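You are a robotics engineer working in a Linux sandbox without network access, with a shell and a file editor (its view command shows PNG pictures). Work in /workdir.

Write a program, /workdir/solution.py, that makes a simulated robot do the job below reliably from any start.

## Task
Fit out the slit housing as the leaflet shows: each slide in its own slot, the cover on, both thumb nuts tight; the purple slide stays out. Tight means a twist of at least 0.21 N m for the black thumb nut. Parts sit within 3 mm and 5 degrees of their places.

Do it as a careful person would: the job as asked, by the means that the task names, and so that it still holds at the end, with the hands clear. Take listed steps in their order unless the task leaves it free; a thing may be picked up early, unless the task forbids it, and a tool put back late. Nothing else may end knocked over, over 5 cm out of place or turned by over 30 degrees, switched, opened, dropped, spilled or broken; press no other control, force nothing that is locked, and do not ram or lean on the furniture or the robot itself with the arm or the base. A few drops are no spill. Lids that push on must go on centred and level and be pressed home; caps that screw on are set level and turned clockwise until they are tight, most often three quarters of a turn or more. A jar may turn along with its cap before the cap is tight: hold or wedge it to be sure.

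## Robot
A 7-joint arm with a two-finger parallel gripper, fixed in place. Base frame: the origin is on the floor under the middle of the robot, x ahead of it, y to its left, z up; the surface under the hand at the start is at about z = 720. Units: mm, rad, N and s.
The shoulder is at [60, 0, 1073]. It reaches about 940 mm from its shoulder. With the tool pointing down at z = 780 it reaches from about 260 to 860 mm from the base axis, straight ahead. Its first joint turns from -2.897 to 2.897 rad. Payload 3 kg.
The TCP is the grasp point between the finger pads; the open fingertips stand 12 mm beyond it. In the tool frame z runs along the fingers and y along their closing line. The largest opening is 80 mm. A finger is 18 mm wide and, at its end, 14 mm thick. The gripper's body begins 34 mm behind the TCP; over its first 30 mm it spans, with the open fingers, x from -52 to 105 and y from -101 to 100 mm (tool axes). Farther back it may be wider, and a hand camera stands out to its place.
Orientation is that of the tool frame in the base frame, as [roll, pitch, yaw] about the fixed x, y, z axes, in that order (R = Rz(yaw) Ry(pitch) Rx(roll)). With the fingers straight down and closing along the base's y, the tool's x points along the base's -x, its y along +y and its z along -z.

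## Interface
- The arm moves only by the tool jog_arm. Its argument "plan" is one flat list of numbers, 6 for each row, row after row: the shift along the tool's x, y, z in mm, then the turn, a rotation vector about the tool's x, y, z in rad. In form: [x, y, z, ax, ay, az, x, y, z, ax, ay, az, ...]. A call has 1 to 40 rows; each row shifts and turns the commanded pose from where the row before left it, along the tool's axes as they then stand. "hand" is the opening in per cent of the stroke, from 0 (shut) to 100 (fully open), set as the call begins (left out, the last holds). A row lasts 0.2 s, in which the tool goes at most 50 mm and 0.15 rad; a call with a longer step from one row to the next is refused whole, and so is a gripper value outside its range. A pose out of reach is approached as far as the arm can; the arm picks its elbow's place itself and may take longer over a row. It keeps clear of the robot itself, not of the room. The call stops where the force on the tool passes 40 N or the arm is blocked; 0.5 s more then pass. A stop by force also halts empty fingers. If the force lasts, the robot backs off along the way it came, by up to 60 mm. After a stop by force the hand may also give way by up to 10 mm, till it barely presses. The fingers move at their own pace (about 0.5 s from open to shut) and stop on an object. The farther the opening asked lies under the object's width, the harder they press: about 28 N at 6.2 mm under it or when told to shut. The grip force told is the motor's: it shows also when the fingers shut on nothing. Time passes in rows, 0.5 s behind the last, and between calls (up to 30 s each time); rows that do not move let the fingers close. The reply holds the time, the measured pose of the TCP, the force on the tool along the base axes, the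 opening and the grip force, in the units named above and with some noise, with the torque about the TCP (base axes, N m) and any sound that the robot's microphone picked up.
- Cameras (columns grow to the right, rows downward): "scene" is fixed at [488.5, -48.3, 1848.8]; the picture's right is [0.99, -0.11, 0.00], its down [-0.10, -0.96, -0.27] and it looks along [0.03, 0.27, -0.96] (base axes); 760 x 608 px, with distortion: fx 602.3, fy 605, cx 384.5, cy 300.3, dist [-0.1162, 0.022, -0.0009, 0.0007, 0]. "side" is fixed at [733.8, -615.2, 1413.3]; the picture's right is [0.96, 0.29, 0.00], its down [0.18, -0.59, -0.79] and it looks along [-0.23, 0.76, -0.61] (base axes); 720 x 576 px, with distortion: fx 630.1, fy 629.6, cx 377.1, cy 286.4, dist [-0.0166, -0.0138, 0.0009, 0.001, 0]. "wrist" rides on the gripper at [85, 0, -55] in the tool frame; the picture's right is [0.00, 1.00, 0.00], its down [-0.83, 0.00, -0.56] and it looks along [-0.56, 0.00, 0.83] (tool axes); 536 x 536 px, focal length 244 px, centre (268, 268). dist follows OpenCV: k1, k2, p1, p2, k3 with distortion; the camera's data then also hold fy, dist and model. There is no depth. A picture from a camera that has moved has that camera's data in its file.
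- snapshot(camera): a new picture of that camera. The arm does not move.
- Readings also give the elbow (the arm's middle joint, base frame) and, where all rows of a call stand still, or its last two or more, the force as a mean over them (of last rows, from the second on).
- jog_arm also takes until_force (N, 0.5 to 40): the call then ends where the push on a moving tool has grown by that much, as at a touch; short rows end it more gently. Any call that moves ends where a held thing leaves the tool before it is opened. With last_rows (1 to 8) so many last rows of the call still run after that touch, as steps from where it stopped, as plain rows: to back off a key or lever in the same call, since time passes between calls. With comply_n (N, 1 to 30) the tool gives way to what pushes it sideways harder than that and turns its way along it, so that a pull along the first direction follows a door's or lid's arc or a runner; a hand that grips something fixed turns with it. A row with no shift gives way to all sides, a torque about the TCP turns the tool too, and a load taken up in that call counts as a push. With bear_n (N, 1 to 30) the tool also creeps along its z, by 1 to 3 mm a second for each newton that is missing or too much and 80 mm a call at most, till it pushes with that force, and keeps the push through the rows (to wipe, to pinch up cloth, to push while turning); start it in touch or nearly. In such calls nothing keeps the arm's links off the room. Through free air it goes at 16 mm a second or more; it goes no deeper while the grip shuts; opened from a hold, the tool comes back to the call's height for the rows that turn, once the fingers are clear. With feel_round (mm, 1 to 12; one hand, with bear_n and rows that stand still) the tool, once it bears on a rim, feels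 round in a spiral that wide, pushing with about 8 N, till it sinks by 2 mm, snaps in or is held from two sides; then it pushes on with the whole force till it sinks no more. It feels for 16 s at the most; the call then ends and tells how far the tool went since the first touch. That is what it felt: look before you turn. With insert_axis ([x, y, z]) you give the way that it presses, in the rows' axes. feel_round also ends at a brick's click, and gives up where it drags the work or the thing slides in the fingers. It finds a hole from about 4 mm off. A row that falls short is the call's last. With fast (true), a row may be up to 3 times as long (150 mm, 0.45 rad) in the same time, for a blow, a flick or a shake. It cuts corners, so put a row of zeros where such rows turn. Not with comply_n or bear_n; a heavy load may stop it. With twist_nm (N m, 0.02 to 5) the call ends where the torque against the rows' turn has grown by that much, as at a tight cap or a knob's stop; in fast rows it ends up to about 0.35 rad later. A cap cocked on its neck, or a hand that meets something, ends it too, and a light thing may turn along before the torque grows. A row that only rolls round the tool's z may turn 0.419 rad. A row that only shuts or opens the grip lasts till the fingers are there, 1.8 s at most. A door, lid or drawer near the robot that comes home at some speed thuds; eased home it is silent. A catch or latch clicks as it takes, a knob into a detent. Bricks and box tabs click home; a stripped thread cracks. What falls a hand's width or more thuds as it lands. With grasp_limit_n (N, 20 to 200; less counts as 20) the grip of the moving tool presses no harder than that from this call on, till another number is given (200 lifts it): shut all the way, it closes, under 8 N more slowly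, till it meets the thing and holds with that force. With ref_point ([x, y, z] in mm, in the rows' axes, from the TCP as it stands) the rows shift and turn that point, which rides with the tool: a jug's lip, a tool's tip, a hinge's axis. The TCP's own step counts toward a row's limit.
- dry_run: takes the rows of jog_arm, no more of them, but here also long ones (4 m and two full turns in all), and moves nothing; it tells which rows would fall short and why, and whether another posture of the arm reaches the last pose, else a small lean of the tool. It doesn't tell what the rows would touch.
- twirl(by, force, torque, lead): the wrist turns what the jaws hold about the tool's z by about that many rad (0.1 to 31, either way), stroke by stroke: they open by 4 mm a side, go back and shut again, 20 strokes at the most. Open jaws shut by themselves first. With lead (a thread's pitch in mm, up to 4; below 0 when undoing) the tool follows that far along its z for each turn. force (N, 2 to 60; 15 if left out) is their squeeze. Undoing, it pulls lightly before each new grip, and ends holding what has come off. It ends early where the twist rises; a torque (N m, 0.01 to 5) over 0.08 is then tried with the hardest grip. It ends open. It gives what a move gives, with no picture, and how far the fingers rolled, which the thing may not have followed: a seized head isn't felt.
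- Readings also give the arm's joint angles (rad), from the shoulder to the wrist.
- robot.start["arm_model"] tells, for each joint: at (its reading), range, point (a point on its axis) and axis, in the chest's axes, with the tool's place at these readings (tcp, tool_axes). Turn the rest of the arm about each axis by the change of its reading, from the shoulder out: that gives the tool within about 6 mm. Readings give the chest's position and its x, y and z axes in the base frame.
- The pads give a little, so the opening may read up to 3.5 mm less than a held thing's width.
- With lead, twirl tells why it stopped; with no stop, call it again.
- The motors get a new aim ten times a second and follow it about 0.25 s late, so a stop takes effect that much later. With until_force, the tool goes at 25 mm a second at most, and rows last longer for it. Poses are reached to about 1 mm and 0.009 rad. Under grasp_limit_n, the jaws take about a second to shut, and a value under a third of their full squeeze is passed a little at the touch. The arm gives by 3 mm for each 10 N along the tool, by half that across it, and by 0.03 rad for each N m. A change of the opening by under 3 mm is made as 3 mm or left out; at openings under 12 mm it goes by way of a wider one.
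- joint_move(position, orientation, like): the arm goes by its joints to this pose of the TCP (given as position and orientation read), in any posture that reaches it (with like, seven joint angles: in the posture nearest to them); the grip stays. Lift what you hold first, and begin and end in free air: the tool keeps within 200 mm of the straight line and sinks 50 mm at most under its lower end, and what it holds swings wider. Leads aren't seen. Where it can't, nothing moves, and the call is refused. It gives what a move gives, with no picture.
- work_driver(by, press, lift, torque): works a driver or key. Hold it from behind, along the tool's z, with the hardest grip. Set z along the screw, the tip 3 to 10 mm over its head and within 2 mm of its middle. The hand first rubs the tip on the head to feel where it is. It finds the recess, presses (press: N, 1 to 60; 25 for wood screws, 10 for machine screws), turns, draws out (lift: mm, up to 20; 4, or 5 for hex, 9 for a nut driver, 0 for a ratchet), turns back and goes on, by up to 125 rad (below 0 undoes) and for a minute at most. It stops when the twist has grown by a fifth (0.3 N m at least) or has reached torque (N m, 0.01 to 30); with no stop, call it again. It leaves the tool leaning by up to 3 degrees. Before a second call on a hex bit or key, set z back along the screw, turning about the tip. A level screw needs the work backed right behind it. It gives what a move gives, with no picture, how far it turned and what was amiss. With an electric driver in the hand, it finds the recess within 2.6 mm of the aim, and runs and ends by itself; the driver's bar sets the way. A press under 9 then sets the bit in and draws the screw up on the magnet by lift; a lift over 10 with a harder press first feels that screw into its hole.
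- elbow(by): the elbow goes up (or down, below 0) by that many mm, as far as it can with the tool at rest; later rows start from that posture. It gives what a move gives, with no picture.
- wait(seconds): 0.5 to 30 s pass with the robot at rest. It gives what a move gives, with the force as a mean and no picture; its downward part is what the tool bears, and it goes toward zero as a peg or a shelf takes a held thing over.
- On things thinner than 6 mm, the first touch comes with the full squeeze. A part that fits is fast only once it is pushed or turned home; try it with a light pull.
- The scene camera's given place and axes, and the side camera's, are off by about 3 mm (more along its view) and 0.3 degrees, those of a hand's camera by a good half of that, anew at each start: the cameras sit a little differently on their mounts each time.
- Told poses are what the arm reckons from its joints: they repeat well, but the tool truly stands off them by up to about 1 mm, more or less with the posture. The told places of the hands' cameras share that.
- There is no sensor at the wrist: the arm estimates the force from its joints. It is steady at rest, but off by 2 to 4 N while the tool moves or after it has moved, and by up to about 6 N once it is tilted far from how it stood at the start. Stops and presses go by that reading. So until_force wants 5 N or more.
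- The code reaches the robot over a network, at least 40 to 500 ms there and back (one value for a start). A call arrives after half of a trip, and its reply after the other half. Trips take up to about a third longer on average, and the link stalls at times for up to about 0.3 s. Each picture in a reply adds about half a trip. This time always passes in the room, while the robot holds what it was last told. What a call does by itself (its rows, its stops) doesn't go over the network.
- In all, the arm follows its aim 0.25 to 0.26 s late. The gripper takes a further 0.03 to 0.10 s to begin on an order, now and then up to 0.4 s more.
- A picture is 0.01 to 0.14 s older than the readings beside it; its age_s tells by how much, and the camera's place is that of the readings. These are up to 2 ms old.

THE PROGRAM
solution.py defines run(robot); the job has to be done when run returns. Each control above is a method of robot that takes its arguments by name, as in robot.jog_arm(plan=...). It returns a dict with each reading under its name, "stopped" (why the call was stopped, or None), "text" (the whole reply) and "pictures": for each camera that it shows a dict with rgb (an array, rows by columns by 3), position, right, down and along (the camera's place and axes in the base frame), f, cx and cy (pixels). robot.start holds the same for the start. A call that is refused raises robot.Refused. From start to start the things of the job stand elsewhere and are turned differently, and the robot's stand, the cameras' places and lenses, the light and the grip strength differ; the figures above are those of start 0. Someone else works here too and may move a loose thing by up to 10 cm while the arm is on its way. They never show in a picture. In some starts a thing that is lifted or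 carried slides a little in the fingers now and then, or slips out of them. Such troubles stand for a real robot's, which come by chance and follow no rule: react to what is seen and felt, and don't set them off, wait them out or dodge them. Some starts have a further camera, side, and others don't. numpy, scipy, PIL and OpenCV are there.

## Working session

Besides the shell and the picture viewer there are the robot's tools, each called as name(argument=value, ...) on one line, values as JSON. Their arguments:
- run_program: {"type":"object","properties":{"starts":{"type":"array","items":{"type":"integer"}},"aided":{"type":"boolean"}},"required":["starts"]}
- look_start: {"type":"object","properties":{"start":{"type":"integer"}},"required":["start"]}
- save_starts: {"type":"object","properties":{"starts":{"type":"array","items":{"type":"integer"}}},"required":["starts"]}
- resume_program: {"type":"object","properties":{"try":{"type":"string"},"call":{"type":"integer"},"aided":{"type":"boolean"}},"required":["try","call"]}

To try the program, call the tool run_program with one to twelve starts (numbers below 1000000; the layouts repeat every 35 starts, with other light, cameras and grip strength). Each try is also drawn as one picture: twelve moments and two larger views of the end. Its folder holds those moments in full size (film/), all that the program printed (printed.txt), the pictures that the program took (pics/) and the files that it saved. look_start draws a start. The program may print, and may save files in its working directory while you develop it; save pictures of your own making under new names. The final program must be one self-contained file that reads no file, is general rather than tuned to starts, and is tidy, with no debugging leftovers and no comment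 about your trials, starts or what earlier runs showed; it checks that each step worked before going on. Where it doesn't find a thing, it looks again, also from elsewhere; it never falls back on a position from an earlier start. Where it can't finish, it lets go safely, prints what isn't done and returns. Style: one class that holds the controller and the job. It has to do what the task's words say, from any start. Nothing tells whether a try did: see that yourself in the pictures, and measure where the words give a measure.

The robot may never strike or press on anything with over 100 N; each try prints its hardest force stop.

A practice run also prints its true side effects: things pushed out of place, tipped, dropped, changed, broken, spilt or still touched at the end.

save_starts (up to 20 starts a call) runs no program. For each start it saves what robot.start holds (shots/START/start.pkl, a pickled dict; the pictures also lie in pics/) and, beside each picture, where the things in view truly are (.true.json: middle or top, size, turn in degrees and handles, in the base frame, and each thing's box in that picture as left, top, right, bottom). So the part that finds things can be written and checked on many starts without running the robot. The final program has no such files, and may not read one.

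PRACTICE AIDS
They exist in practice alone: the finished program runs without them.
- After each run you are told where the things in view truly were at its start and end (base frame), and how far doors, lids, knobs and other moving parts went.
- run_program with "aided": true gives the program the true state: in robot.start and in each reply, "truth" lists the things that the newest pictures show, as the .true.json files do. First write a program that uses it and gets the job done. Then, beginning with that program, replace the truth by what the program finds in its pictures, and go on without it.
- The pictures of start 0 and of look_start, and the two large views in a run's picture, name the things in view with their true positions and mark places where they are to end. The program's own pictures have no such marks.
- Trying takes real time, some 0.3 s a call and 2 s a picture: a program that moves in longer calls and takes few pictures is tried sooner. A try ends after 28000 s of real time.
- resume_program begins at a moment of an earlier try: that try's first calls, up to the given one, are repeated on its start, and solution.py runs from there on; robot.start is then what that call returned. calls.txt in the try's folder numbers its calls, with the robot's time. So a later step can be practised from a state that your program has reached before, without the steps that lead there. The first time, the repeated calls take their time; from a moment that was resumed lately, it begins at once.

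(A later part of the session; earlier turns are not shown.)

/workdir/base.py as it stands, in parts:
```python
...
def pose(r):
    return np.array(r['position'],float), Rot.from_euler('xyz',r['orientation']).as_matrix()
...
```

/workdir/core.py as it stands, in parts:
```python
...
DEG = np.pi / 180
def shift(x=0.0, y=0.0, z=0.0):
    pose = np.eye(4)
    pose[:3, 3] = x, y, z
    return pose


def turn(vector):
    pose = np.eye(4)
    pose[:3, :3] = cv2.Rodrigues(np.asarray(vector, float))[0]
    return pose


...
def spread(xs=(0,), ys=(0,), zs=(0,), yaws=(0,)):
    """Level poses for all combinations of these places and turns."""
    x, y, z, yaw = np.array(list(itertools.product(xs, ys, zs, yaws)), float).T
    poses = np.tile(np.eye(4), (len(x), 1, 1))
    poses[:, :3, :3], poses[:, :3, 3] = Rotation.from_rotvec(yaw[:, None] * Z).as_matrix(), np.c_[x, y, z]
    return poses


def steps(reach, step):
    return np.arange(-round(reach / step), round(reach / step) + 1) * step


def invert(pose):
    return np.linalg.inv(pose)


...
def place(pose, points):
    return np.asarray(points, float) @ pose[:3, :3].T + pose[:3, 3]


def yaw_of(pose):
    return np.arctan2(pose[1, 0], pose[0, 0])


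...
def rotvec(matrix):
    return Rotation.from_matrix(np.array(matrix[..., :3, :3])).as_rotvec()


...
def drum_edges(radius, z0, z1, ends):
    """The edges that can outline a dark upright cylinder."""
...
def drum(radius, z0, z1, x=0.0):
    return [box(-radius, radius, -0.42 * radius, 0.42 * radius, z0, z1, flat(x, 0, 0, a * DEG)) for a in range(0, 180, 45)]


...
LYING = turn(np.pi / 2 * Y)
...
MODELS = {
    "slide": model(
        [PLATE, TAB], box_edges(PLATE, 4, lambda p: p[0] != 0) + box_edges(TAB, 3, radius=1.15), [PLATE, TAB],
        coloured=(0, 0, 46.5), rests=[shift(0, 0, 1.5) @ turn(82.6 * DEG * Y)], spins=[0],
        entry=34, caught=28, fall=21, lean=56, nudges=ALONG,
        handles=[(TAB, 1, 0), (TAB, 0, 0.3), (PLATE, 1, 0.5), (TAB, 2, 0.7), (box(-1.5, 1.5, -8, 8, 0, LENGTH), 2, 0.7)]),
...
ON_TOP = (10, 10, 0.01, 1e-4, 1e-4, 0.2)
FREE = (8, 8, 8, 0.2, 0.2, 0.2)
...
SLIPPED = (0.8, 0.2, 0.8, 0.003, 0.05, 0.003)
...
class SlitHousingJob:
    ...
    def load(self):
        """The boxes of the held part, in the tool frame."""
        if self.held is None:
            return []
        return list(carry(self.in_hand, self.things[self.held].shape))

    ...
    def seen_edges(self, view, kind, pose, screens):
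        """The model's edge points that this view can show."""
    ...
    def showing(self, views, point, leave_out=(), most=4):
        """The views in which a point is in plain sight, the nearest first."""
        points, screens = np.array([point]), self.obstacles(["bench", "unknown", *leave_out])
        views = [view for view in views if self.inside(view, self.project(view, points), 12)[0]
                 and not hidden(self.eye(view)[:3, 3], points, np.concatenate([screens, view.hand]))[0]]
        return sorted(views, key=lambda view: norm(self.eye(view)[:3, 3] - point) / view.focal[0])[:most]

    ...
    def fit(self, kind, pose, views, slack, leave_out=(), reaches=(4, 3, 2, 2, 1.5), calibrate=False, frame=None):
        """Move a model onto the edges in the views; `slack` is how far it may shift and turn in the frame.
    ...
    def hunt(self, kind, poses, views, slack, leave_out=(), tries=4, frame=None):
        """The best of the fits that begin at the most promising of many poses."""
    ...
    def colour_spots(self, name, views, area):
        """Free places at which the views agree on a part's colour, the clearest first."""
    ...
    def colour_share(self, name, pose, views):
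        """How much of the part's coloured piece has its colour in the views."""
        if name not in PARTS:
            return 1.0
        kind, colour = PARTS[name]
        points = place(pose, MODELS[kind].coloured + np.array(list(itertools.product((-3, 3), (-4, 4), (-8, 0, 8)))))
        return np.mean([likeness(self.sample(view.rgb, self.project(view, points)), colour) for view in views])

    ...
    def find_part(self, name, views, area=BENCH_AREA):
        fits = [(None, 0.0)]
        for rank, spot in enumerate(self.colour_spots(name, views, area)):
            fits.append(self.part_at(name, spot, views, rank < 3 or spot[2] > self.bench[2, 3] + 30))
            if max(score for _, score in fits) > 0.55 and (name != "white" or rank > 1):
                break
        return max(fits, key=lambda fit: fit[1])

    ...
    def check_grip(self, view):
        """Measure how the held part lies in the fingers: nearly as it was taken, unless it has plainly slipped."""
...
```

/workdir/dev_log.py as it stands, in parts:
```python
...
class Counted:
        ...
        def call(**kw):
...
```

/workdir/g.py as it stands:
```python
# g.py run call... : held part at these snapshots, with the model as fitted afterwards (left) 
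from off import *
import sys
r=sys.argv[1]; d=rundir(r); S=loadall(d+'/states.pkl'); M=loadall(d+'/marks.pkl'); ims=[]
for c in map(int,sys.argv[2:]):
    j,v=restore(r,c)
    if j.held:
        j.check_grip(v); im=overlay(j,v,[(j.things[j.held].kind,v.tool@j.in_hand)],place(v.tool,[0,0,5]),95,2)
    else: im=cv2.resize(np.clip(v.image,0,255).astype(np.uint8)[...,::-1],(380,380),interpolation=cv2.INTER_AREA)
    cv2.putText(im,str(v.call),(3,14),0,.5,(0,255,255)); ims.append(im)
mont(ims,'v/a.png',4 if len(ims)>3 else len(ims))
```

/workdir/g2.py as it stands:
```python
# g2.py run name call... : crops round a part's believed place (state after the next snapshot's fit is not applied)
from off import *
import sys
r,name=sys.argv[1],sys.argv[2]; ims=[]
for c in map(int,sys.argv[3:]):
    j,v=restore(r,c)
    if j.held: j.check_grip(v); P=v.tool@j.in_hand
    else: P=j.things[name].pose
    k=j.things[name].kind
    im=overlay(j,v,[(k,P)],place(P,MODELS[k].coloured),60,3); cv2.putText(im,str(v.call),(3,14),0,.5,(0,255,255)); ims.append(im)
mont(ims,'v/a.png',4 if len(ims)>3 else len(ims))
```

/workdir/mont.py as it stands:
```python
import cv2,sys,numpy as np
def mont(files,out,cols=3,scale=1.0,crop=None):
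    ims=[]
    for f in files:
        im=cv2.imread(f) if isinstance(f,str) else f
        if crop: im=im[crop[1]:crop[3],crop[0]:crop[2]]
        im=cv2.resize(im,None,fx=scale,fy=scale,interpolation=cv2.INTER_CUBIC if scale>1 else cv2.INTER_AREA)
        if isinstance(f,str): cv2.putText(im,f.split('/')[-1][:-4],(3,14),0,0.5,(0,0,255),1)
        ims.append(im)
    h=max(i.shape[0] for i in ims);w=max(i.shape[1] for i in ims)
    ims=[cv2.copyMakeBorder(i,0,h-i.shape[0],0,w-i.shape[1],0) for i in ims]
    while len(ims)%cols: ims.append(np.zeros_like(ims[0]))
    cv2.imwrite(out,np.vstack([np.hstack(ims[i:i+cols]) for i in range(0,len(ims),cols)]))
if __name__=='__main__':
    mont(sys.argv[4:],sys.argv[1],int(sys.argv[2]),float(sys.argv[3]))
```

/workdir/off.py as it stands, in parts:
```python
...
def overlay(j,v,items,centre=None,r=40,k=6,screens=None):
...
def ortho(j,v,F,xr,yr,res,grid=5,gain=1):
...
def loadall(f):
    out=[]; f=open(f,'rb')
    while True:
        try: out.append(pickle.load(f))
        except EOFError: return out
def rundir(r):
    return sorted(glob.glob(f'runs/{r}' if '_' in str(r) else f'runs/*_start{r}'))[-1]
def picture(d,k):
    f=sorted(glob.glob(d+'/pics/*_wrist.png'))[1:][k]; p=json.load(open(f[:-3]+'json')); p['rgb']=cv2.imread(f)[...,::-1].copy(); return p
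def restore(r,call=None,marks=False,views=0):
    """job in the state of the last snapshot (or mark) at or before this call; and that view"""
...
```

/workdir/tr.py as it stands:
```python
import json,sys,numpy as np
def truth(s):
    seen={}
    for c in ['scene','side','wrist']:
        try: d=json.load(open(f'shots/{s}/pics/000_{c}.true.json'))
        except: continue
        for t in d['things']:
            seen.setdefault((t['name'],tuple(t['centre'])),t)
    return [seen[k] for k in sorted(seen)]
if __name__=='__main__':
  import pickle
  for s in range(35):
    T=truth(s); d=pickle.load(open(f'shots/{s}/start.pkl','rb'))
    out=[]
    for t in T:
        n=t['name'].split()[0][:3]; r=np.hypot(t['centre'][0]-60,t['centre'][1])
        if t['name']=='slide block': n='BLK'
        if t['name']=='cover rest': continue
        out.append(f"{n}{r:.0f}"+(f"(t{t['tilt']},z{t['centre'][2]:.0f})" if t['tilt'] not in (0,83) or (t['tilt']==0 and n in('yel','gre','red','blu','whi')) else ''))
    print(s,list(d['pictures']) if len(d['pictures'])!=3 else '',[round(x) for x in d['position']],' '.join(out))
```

```bash
cd /workdir && export OMP_NUM_THREADS=1 OPENBLAS_NUM_THREADS=1; sed -i "s|f=sorted(glob.glob(d+'/pics/\*_wrist.png'))\[1:\]\[k\]|f=sorted(glob.glob(d+'/pics/*_wrist.png'),key=lambda f:int(f.split('/')[-1].split('_')[0]))[1:][k]|" off.py; python3 g2.py 026_start4 "second nut" 921 926 931 938 941 950; cp v/a.png v/b.png; python3 g2.py 026_start4 "first nut" 756 762 771 773; python3 - <<'E'
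import cv2,numpy as np
a,b=cv2.imread('/workdir/v/b.png'),cv2.imread('/workdir/v/a.png'); cv2.imwrite('/workdir/v/a.png',np.vstack([a,b]))
E
```

```text
(no output)
```

View /workdir/v/a.png

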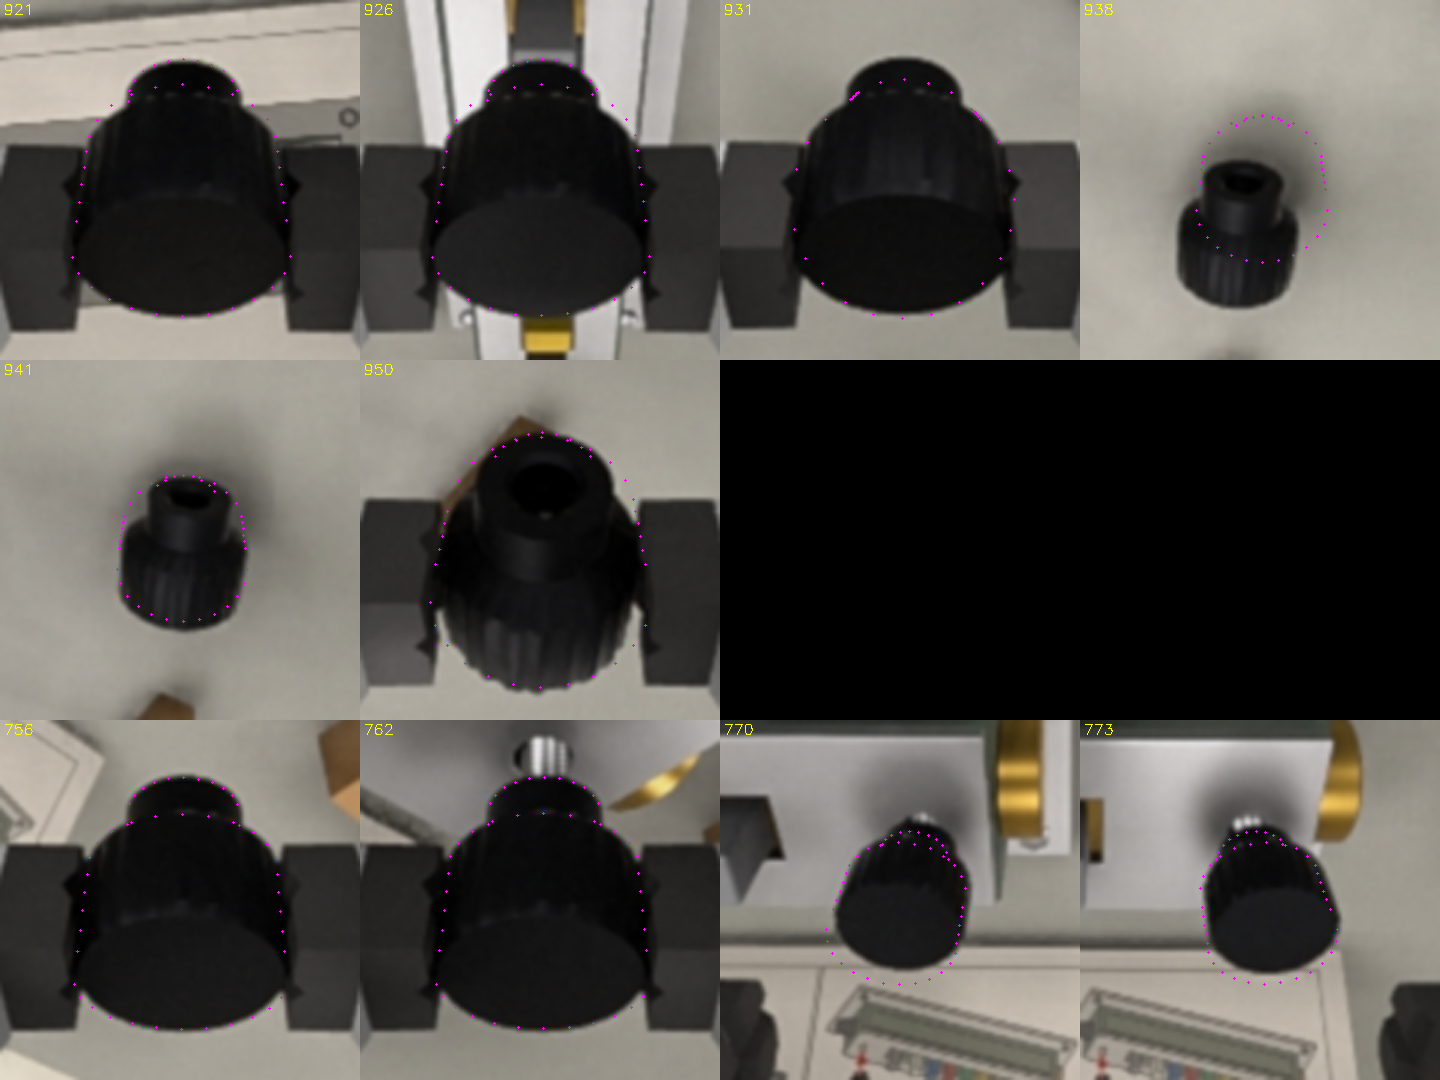

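```bash
cd /workdir && export OMP_NUM_THREADS=1 OPENBLAS_NUM_THREADS=1; grep "find fcas\|PICK fcas\|looked" runs/026_start3/dev.txt | cut -c1-90 | sed -n '1,9p;24,32p'; cat > g3.py <<'E'
# g3.py run x y z radius call... : crops round a place in the housing's frame
from off import *
import sys
r=sys.argv[1]; p=[float(a) for a in sys.argv[2:5]]; R=int(sys.argv[5]); ims=[]
for c in map(int,sys.argv[6:]):
    j,v=restore(r,c); im=overlay(j,v,[],place(j.bench,p),R,180//R); cv2.putText(im,str(v.call),(3,14),0,.5,(0,255,255)); ims.append(im)
mont(ims,'v/a.png',4 if len(ims)>3 else len(ims))
E
python3 g.py 026_start3 39 48 56 59 63 153 156 159
```

```text
[30]  find fcas 0.68 (-425.6,-95.2,0.0) t0
[33] PICK fcas (-425.6,-95.2,48.8) w12 o26 lean0 cost0.1 slant0
[63]  find fcas 0.48 (-29.0,80.7,26.5) t108
[63]  looked round (-75.2,-13.5,114.7)
[74]  find fcas 0.29 (-27.7,59.0,11.0) t90
[74]  looked round (-28.7,64.5,21.4)
[103]  find fcas 0.37 (-6.8,68.3,11.0) t90
[112]  find fcas 0.33 (-7.0,68.6,11.0) t90
[112]  looked round (-23.8,67.9,11.0)
[287]  find fcas 0.35 (-8.4,69.6,11.0) t90
[287]  looked round (-25.1,68.7,11.0)
[287] PICK fcas (-37.8,63.1,20.2) w59 o73 lean5 cost3.0 slant0
[326]  find fcas 0.39 (-42.8,68.5,11.0) t90
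[335]  find fcas 0.34 (-7.9,70.5,11.0) t90
[335]  looked round (-25.8,67.2,11.0)
[335] PICK fcas (-37.2,63.4,18.7) w59 o73 lean5 cost3.5 slant0
[353]  find fcas 0.30 (-17.0,-84.7,11.6) t108
[353]  looked round (-24.6,68.9,11.0)
```

View /workdir/v/a.png

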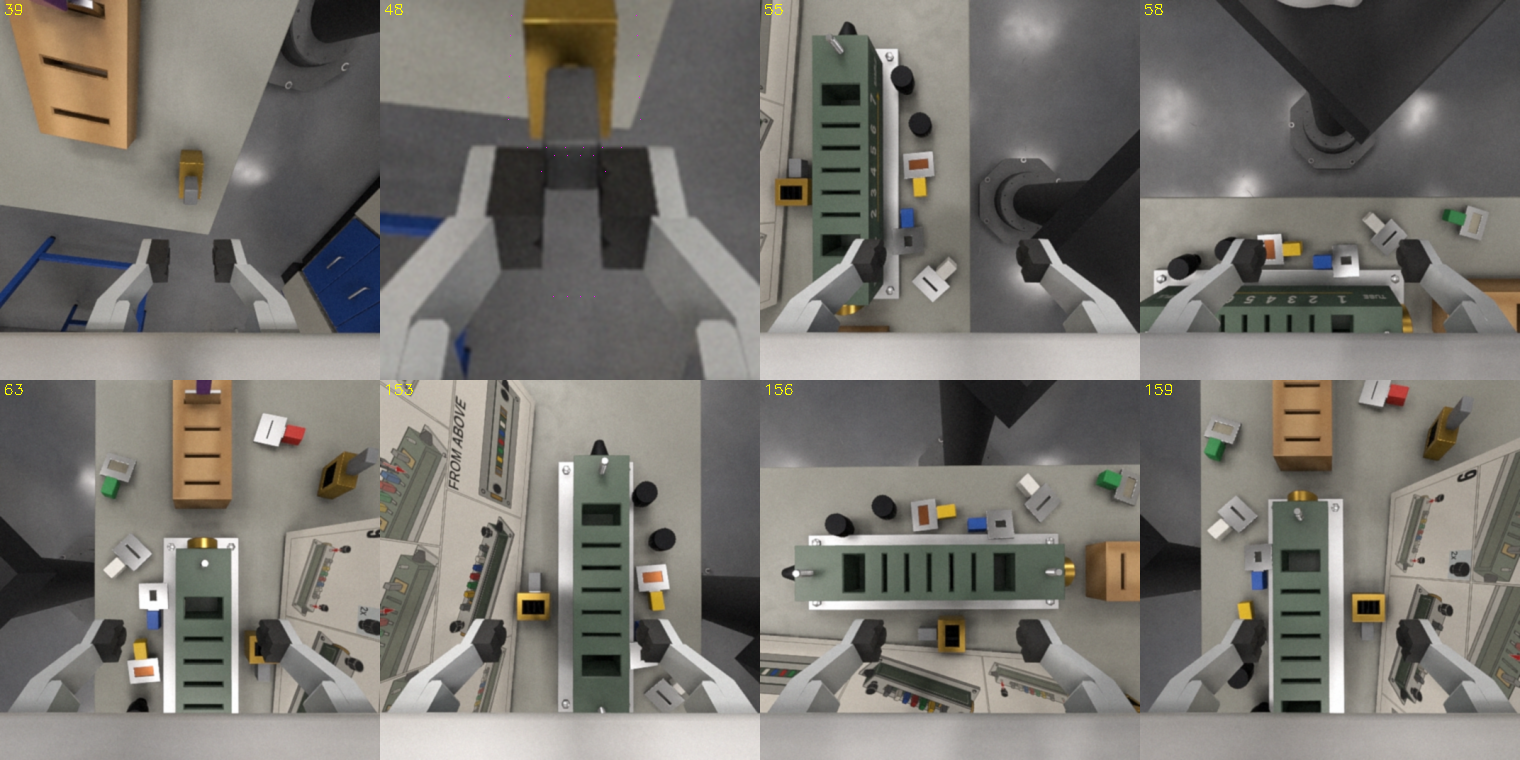

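```bash
cd /workdir && export OMP_NUM_THREADS=1 OPENBLAS_NUM_THREADS=1; cat > t20.py <<'E'
from off import *
import time
r='026_start3'; n='first cassette'
V=[restore(r,c)[1] for c in (153,156,159)]; j,_=restore(r,159); j.things.pop(n,None)
sp=j.colour_spots(n,V,(-160,120,-70,210)); print([place(invert(j.bench),s).round() for s in sp])
print([len(j.showing(V,s+4*Z,[n],5)) for s in sp])
best=max([j.hunt('cassette',j.bench@spread(-42+steps(10,2),66+steps(10,2),[z],steps(10,3)*DEG)@LYING,V,FREE,[n]) for z in (11,14,17,20,23)],key=lambda f:f[1])
print((invert(j.bench)@best[0]).round(2),best[1],j.colour_share(n,best[0],V))
ims=[overlay(j,v,[('cassette',best[0])],place(best[0],[0,0,28]),45,4) for v in V]
v=restore(r,39)[1]; j2,_=restore(r,39); ims.append(overlay(j2,v,[('cassette',j2.things[n].pose)],place(j2.things[n].pose,[0,0,28]),45,4))
mont(ims,'v/a.png',4); pickle.dump(best[0],open('v/cas.pkl','wb'))
E
python3 t20.py
```

```text
[array([-16.,  68.,  15.]), array([-19., -67.,  30.]), array([-37.,  75.,  19.]), array([-16.,  82.,  35.])]
[3, 3, 3, 3]
[[ -0.     0.01   1.   -40.93]
 [  0.01   1.    -0.01  79.89]
 [ -1.     0.01  -0.    10.67]
 [  0.     0.     0.     1.  ]] 0.6243701795883987 0.3192275
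```

View /workdir/v/a.png

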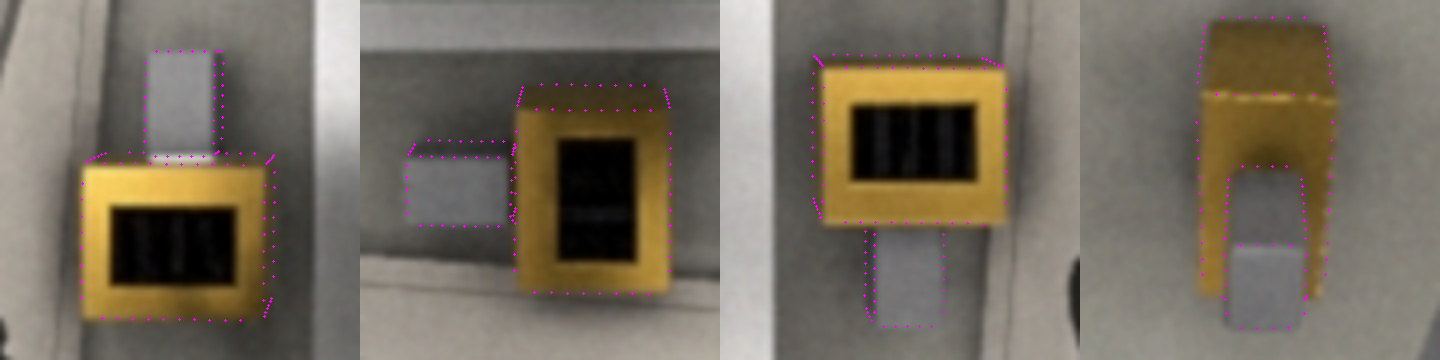

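```bash
cd /workdir && export OMP_NUM_THREADS=1 OPENBLAS_NUM_THREADS=1; cat >> t20.py <<'E'
for cs in ((8,11,14),(55,58,63),(153,156,159)):
    W=[restore(r,c)[1] for c in cs]; j,_=restore(r,159)
    P,s=j.hunt('leaflet',j.things['leaflet'].pose@spread(steps(24,3),steps(24,2),yaws=steps(4,1)*DEG),W,ON_TOP,['leaflet']); H=invert(j.bench)@P
    print(cs,H[:2,3],round(yaw_of(H)/DEG,1),round(s,2),round(j.fit('leaflet',j.things['leaflet'].pose,W,ON_TOP,['leaflet'])[1],2))
j,v=restore(r,48); pads=v.tool@shift(*j.pinch); taken=v.tool@j.as_taken
slips=np.array([shift(x,0,z)@turn(a*DEG*Y) for x,z,a in itertools.product(steps(20,2),steps(20,2),steps(60,4))])
t=time.time(); P,s=j.hunt('cassette',pads@slips@invert(pads)@taken,[v],SLIPPED,frame=pads,tries=6); D=invert(pads)@P@invert(taken)@pads; print(s,D[:3,3],rotvec(D)/DEG,time.time()-t)
E
python3 t20.py | tail -4; f(){ sed -n "/$2/,/SITS/p" runs/026_start$1/dev.txt | grep -v "stop feel" | cut -c1-72 | sed 's/caught//; s/   */ /g' | paste - - | head -$3; echo; }; f 4 "INSERT gree" 11; f 11 "INSERT snut" 9; f 2 "INSERT yell" 7;  sed -n '/PICK red.*w12/,/SITS/p' runs/026_start3/dev.txt | grep -v "stop feel" | cut -c1-72 | sed 's/caught//; s/   */ /g' | paste - - | head -11
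```

```text
(8, 11, 14) [38.25 80.24] -1.6 0.61 0.61
(55, 58, 63) [47.4  96.08] -4.6 0.57 0.19
(153, 156, 159) [36.63 97.45] -4.5 0.62 0.16
0.8109781268987384 [-0.05 -0.27 20.67] [ 0.16  0.27 -0.04] 0.0995025634765625
[392] INSERT gree lean55 cam+0.8 h13 cost0.4	[397] housing 0.72/0.72 (0.4,0.2,-0.1|-0.0,-0.0,-0.0)
[397] grip 0.69/0.70 (0.1,0.0,-0.0|0.0,0.0,0.0) 	[402] False (-0.7,-0.3,35.3|0.0,0.0,0.2)
[404] grip 0.68/0.69 (-0.1,-0.0,-0.0|0.0,-0.0,-0.0) 	[408] False (2.3,0.3,35.1|0.0,0.0,0.2)
[410] grip 0.68/0.69 (0.1,0.1,0.3|0.0,-0.0,0.0) 	[416] False (-3.5,0.2,34.9|0.0,0.1,-0.3)
[418] grip 0.69/0.70 (-0.1,-0.0,-0.2|-0.0,0.0,-0.0) 	[424] False (5.2,0.3,35.0|0.0,0.1,0.2)
[426] grip 0.61/0.65 (0.1,-0.0,0.1|-0.0,-0.0,-0.0) 	[432] False (-4.6,0.1,34.9|-0.5,-0.1,0.2)
[434] grip 0.67/0.69 (-0.0,0.0,-0.0|0.0,-0.0,-0.0) 	[440] False (0.0,2.5,35.0|0.1,-0.4,0.2)
[442] grip 0.69/0.69 (-0.1,0.0,-0.1|-0.0,0.0,0.0) 	[448] False (-0.0,-2.4,35.0|-0.1,0.1,0.2)
[450] grip 0.68/0.69 (-0.1,0.0,0.0|0.0,-0.0,0.0) 	[456] False (6.7,0.5,34.9|0.1,-0.3,0.2)
[458] grip 0.55/0.65 (0.0,-0.0,-0.0|-0.0,0.0,-0.0) 	[464] True (-6.3,-0.7,23.1|-0.1,0.1,0.1)
[465] grip 0.68/0.81 (0.2,-0.1,0.2|0.0,-0.0,-0.0) 	[465] True (-6.1,-0.7,23.2|-0.1,0.1,0.1)

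[668] INSERT snut lean6 cam-0.1 h0 cost0.0	[671] housing 0.44/0.44 (-0.0,-0.9,-0.1|0.0,0.0,-0.0)
[671] grip 0.14/0.70 (1.3,-0.1,2.0|0.0,1.5,-0.0) 	[676] False (-1.0,-0.7,12.9|0.1,-0.1,-0.3)
[678] grip 0.65/0.69 (-0.3,0.0,0.0|0.0,0.0,0.0) 	[684] False (1.3,-0.8,13.3|-0.4,0.0,-0.3)
[686] grip 0.65/0.68 (0.1,-0.0,0.1|-0.0,0.0,-0.0) 	[692] False (-0.6,0.5,12.5|0.2,0.4,-0.1)
[694] grip 0.66/0.68 (-0.1,0.0,-0.2|0.0,-0.0,0.0) 	[700] False (0.5,-0.1,13.2|0.1,-0.1,-0.1)
[702] grip 0.67/0.69 (0.0,-0.0,0.1|-0.0,-0.0,-0.0) 	[708] False (-1.9,-0.5,11.2|0.1,-0.3,0.1)
[710] grip 0.68/0.72 (0.0,0.0,0.0|0.0,0.0,0.0) 	[716] False (1.7,-0.3,13.4|0.1,-0.3,0.1)
[718] grip 0.67/0.69 (-0.0,0.0,0.0|-0.0,0.0,0.0) 	[724] True (-2.0,0.0,10.2|-0.2,0.2,0.0)
[725] grip 0.64/0.69 (0.3,-0.0,0.2|-0.0,0.0,-0.0) 	[725] True (-2.2,0.0,10.0|-0.2,0.2,0.0)

[131] INSERT yell lean48 cam+0.7 h0 cost0.2	[138] housing 0.61/0.61 (-0.1,-0.2,-0.1|0.0,-0.0,-0.0)
[138] grip 0.70/0.71 (0.3,-0.1,0.3|-0.0,-0.0,-0.0) 	[143] False (0.1,-0.1,35.8|0.4,-0.1,-0.4)
[145] grip 0.70/0.77 (0.1,0.1,0.1|0.0,-0.0,0.0) 	[151] False (-2.2,0.8,35.7|0.1,0.4,0.1)
[153] grip 0.70/0.71 (0.0,0.0,-0.0|-0.0,0.0,0.0) 	[159] False (1.3,-0.5,35.7|0.1,0.4,-0.4)
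[161] grip 0.70/0.74 (-0.1,0.0,-0.2|0.0,0.0,-0.0) 	[167] False (-4.7,0.4,35.6|-0.1,-0.3,-0.4)
[169] grip 0.61/0.79 (0.0,-0.0,0.1|0.0,-0.0,-0.0) 	[175] True (5.7,-0.3,22.6|-0.1,-0.3,-0.1)
[176] grip 0.65/0.80 (-0.0,-0.0,-0.1|-0.0,0.0,0.0) 	[176] True (5.6,-0.2,22.6|-0.1,-0.3,-0.1)

[702] PICK red (-288.0,35.3,53.9) w12 o26 lean24 cost1.1 slant0	[707] confirm red 0.63/0.63 moved 0.7 [-0.3 0.5 -0. ]
[713] grip 0.71/0.72 (-0.4,0.0,-0.3|-0.0,0.0,0.0) 	[713] INSERT red lean40 cam+0.6 h21 cost0.5
[719] housing 0.63/0.63 (-0.1,0.1,-0.1|0.0,0.0,-0.0)	[719] grip 0.79/0.82 (0.2,-0.0,0.0|-0.0,0.0,-0.0) 
[724] False (0.3,0.1,32.7|0.1,0.3,-0.1)	[726] grip 0.65/0.81 (-0.3,-0.1,-0.3|-0.0,2.9,-0.0) 
[731] False (0.2,-0.4,33.9|0.1,0.3,0.3)	[733] grip 0.78/0.80 (0.1,-0.2,-0.0|0.0,0.1,-0.0) 
[739] False (1.3,1.4,33.0|0.3,0.6,-0.1)	[741] grip 0.80/0.81 (0.1,0.2,0.1|-0.1,0.0,-0.0) 
[747] False (-2.2,0.4,35.6|0.0,0.1,-0.3)	[749] grip 0.78/0.81 (0.1,-0.1,0.0|0.1,-0.0,0.0) 
[755] False (5.5,-0.1,35.4|0.2,0.1,0.1)	[757] grip 0.77/0.79 (-0.0,0.2,-0.0|-0.0,-0.0,-0.0) 
[763] False (-5.0,-0.1,35.5|0.2,0.1,0.1)	[765] grip 0.75/0.77 (0.0,-0.2,0.0|0.1,-0.0,-0.0) 
[771] True (0.0,1.5,20.8|-0.4,-0.3,0.3)	[772] grip 0.75/0.80 (-0.1,0.0,-0.2|-0.0,0.0,-0.0) 
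[772] True (-0.0,1.6,20.9|-0.5,-0.2,0.3)	[783] housing 0.70/0.70 (-0.3,0.3,0.1|-0.0,0.0,-0.0)
```

```bash
cd /workdir && export OMP_NUM_THREADS=1 OPENBLAS_NUM_THREADS=1; sed -n '/PICK yell/,/INSERT yell/p' runs/026_start2/dev.txt | cut -c1-110; python3 g2.py 026_start2 yellow 122 131 138 176 ; cp v/a.png v/b.png; python3 g2.py 026_start4 green 383 392 397 465; python3 - <<'E'
import cv2,numpy as np
a,b=cv2.imread('/workdir/v/b.png'),cv2.imread('/workdir/v/a.png'); cv2.imwrite('/workdir/v/a.png',np.vstack([a,b]))
from off import *
for r in ('026_start3','023_start8'):
  last=None
  for s in loadall(rundir(r)+'/states.pkl')[9:(18 if '3_' not in r[:4] else 200)]:
    j,v=restore(r,s['call'])
    if 'leaflet' not in j.things: continue
    P,sc=j.hunt('leaflet',j.things['leaflet'].pose@spread([0],steps(24,2),yaws=steps(4,1)*DEG),[v],ON_TOP,['leaflet'],2); H=invert(j.bench)@P
    if sc>.45 and len(j.seen_edges(v,'leaflet',P,np.zeros((0,4,4))))>50:
        cur=(s['call'],s['tag'][:22],H[1,3].round(),round(yaw_of(H)/DEG,1))
        if last is None or abs(cur[2]-last[2])>2.5: print(r,last,cur)
        last=cur
E
```

```text
[95] PICK yell (-23.4,-126.2,19.1) w16 o30 lean33 cost1.2 slant0
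[99]  confirm yell 0.80/0.80 moved 0.7 [0.4 0.5 0. ]
[108]   grip 0.64/0.72 (0.8,0.0,0.5|0.0,-3.5,-0.0) 
[108]  layover yell (200.2,-30.0,1.5) 4s
[111]   grip 0.66/0.68 (-0.2,0.1,-0.2|-0.0,-0.0,0.0) 
[113]   stop feel lay_down r 12: touch 737.1 0.37
[115]  laid down {'yell': ('(200.2,-30.0,1.5)', np.True_)}
[115] PICK yell (248.8,-30.0,17.6) w16 o30 lean28 cost1.5 slant0
[122]  confirm yell 0.69/0.69 moved 1.4 [-1.2  0.2  0. ]
[131]   grip 0.46/0.71 (-3.0,0.0,1.9|-0.0,6.6,0.0) 
[131] INSERT yell lean48 cam+0.7 h0 cost0.2
026_start3 None (33, 'read_leaflet/prepare/l', np.float64(79.0), np.float64(-1.9))
026_start3 (33, 'read_leaflet/prepare/l', np.float64(79.0), np.float64(-1.9)) (55, 'look_from/look_round/s', np.float64(96.0), np.float64(-4.5))
023_start8 None (36, 'read_leaflet/prepare/l', np.float64(97.0), np.float64(-0.3))
023_start8 (104, 'look_from/look_round/s', np.float64(96.0), np.float64(-0.1)) (115, 'confirm/pick/pick/take', np.float64(113.0), np.float64(0.2))
023_start8 (115, 'confirm/pick/pick/take', np.float64(113.0), np.float64(0.2)) (124, 'pick/pick/take/install', np.float64(95.0), np.float64(-0.2))
023_start8 (166, 'look_from/sits/install', np.float64(97.0), np.float64(0.1)) (198, 'confirm/pick/pick/take', np.float64(88.0), np.float64(1.6))
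023_start8 (207, 'pick/pick/take/install', np.float64(89.0), np.float64(1.6)) (216, 'insert/insert/install/', np.float64(96.0), np.float64(0.2))
023_start8 (235, 'confirm/pick/pick/take', np.float64(97.0), np.float64(-0.1)) (244, 'pick/pick/take/install', np.float64(104.0), np.float64(0.7))
023_start8 (348, 'insert/insert/install/', np.float64(107.0), np.float64(1.5)) (358, 'look_from/sits/install', np.float64(104.0), np.float64(0.7))
023_start8 (409, 'insert/insert/install/', np.float64(104.0), np.float64(0.9)) (416, 'insert/insert/install/', np.float64(108.0), np.float64(2.0))
023_start8 (416, 'insert/insert/install/', np.float64(108.0), np.float64(2.0)) (424, 'look_from/sits/install', np.float64(105.0), np.float64(0.8))
```

View /workdir/v/a.png

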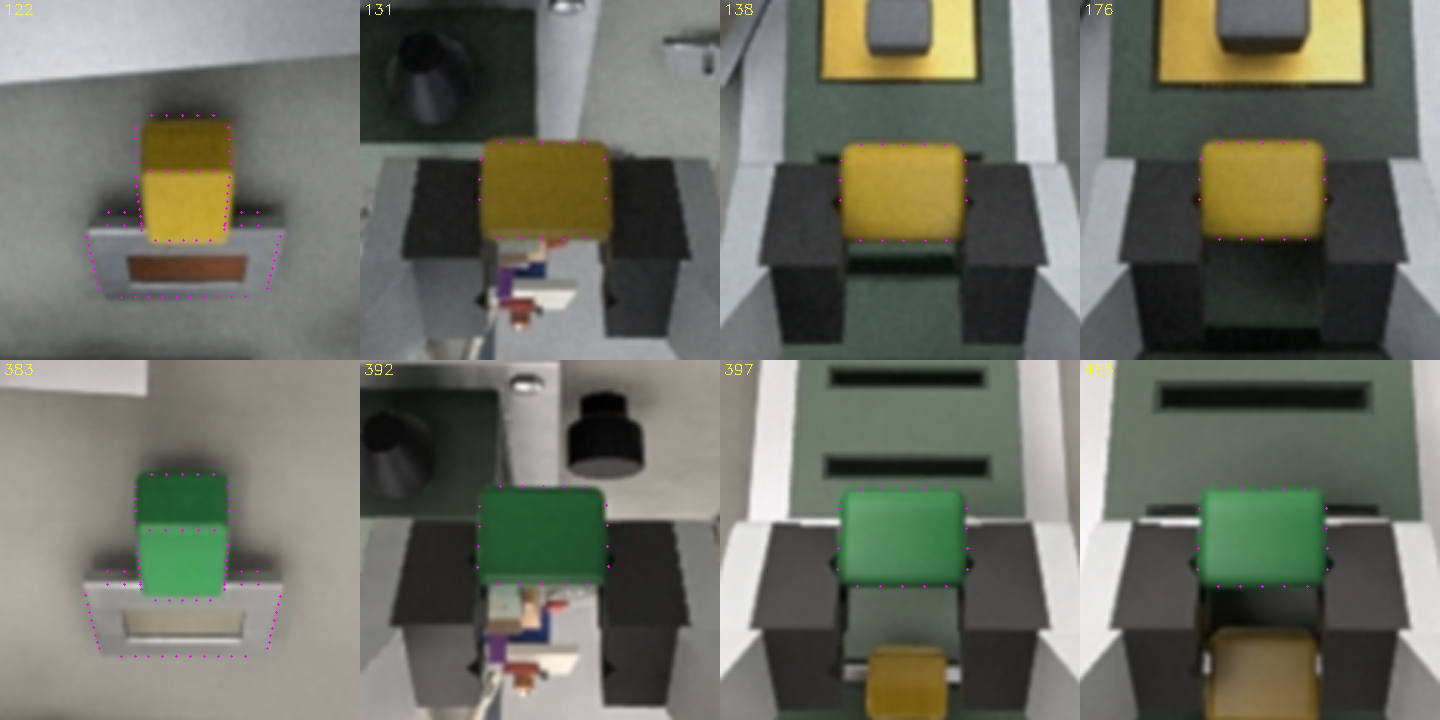

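```bash
cd /workdir && export OMP_NUM_THREADS=1 OPENBLAS_NUM_THREADS=1; grep "^\[39[12]\]" runs/026_start4/dev.txt | cut -c1-100; cat > t21.py <<'E'
from off import *
import core
sets=[]
for r,n,cs in (('026_start4','first nut',(770,773)),('026_start4','first nut',(777,780,783)),('026_start4','second nut',(921,)),('026_start4','second nut',(926,)),('026_start4','second nut',(956,959,962)),('026_start4','second nut',(975,)),('026_start4','first nut',(762,)),('026_start11','second nut',(678,)),('026_start4','second nut',(912,))):
    V=[restore(r,c)[1] for c in cs]; j,_=restore(r,cs[-1])
    if j.held: j.check_grip(V[0]); P=V[0].tool@j.in_hand
    elif len(cs)>1: j.things.pop(n,None); P=j.find_part(n,V,(-200,300,-160,50))[0]
    else: P=j.things[n].pose
    sets.append((j,n,V,P))
def score(rk,z0,rh,z1=26,rt=None):
    MODELS['nut'].edges=np.array(drum_edges(rk,z0,z1,2)+drum_edges(rh,0,z0,1),float); MODELS['nut'].screens=drum(rk-1.4,z0+.5,z1-.5)
    return np.array([j.fit('nut',j.fit('nut',P,V,FREE,[n])[0],V,FREE,[n])[1] for j,n,V,P in sets])
print(score(13.4,10,8.4))
R=[(score(rk,z0,rh).mean().round(3),rk,z0,rh) for rk in (13,13.2,13.5,13.8) for z0 in (9,10,11,12,13) for rh in (8,8.5,9)]
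for x in sorted(R)[::-1][:6]: print(x)
print(score(*sorted(R)[-1][1:]))
j,v=restore('026_start3',156); P=pickle.load(open('v/cas.pkl','rb'))
F=P@shift(-11,0,0)@turn(-np.pi/2*Y); cv2.imwrite('v/a.png',ortho(j,v,F,(-4,38),(-23,23),.1,4))
E
python3 t21.py
```

```text
[392]   grip 0.70/0.71 (-0.2,-0.1,-0.2|-0.0,0.0,-0.0) 
[392] INSERT gree lean55 cam+0.8 h13 cost0.4
[0.63 0.74 0.69 0.61 0.71 0.61 0.62 0.74 0.73]
(np.float64(0.713), 13.5, 11, 9)
(np.float64(0.7), 13.5, 13, 8.5)
(np.float64(0.7), 13.2, 12, 8.5)
(np.float64(0.698), 13.8, 13, 8.5)
(np.float64(0.698), 13.5, 12, 9)
(np.float64(0.698), 13.5, 10, 9)
[0.62 0.73 0.71 0.75 0.7  0.72 0.72 0.72 0.75]
```

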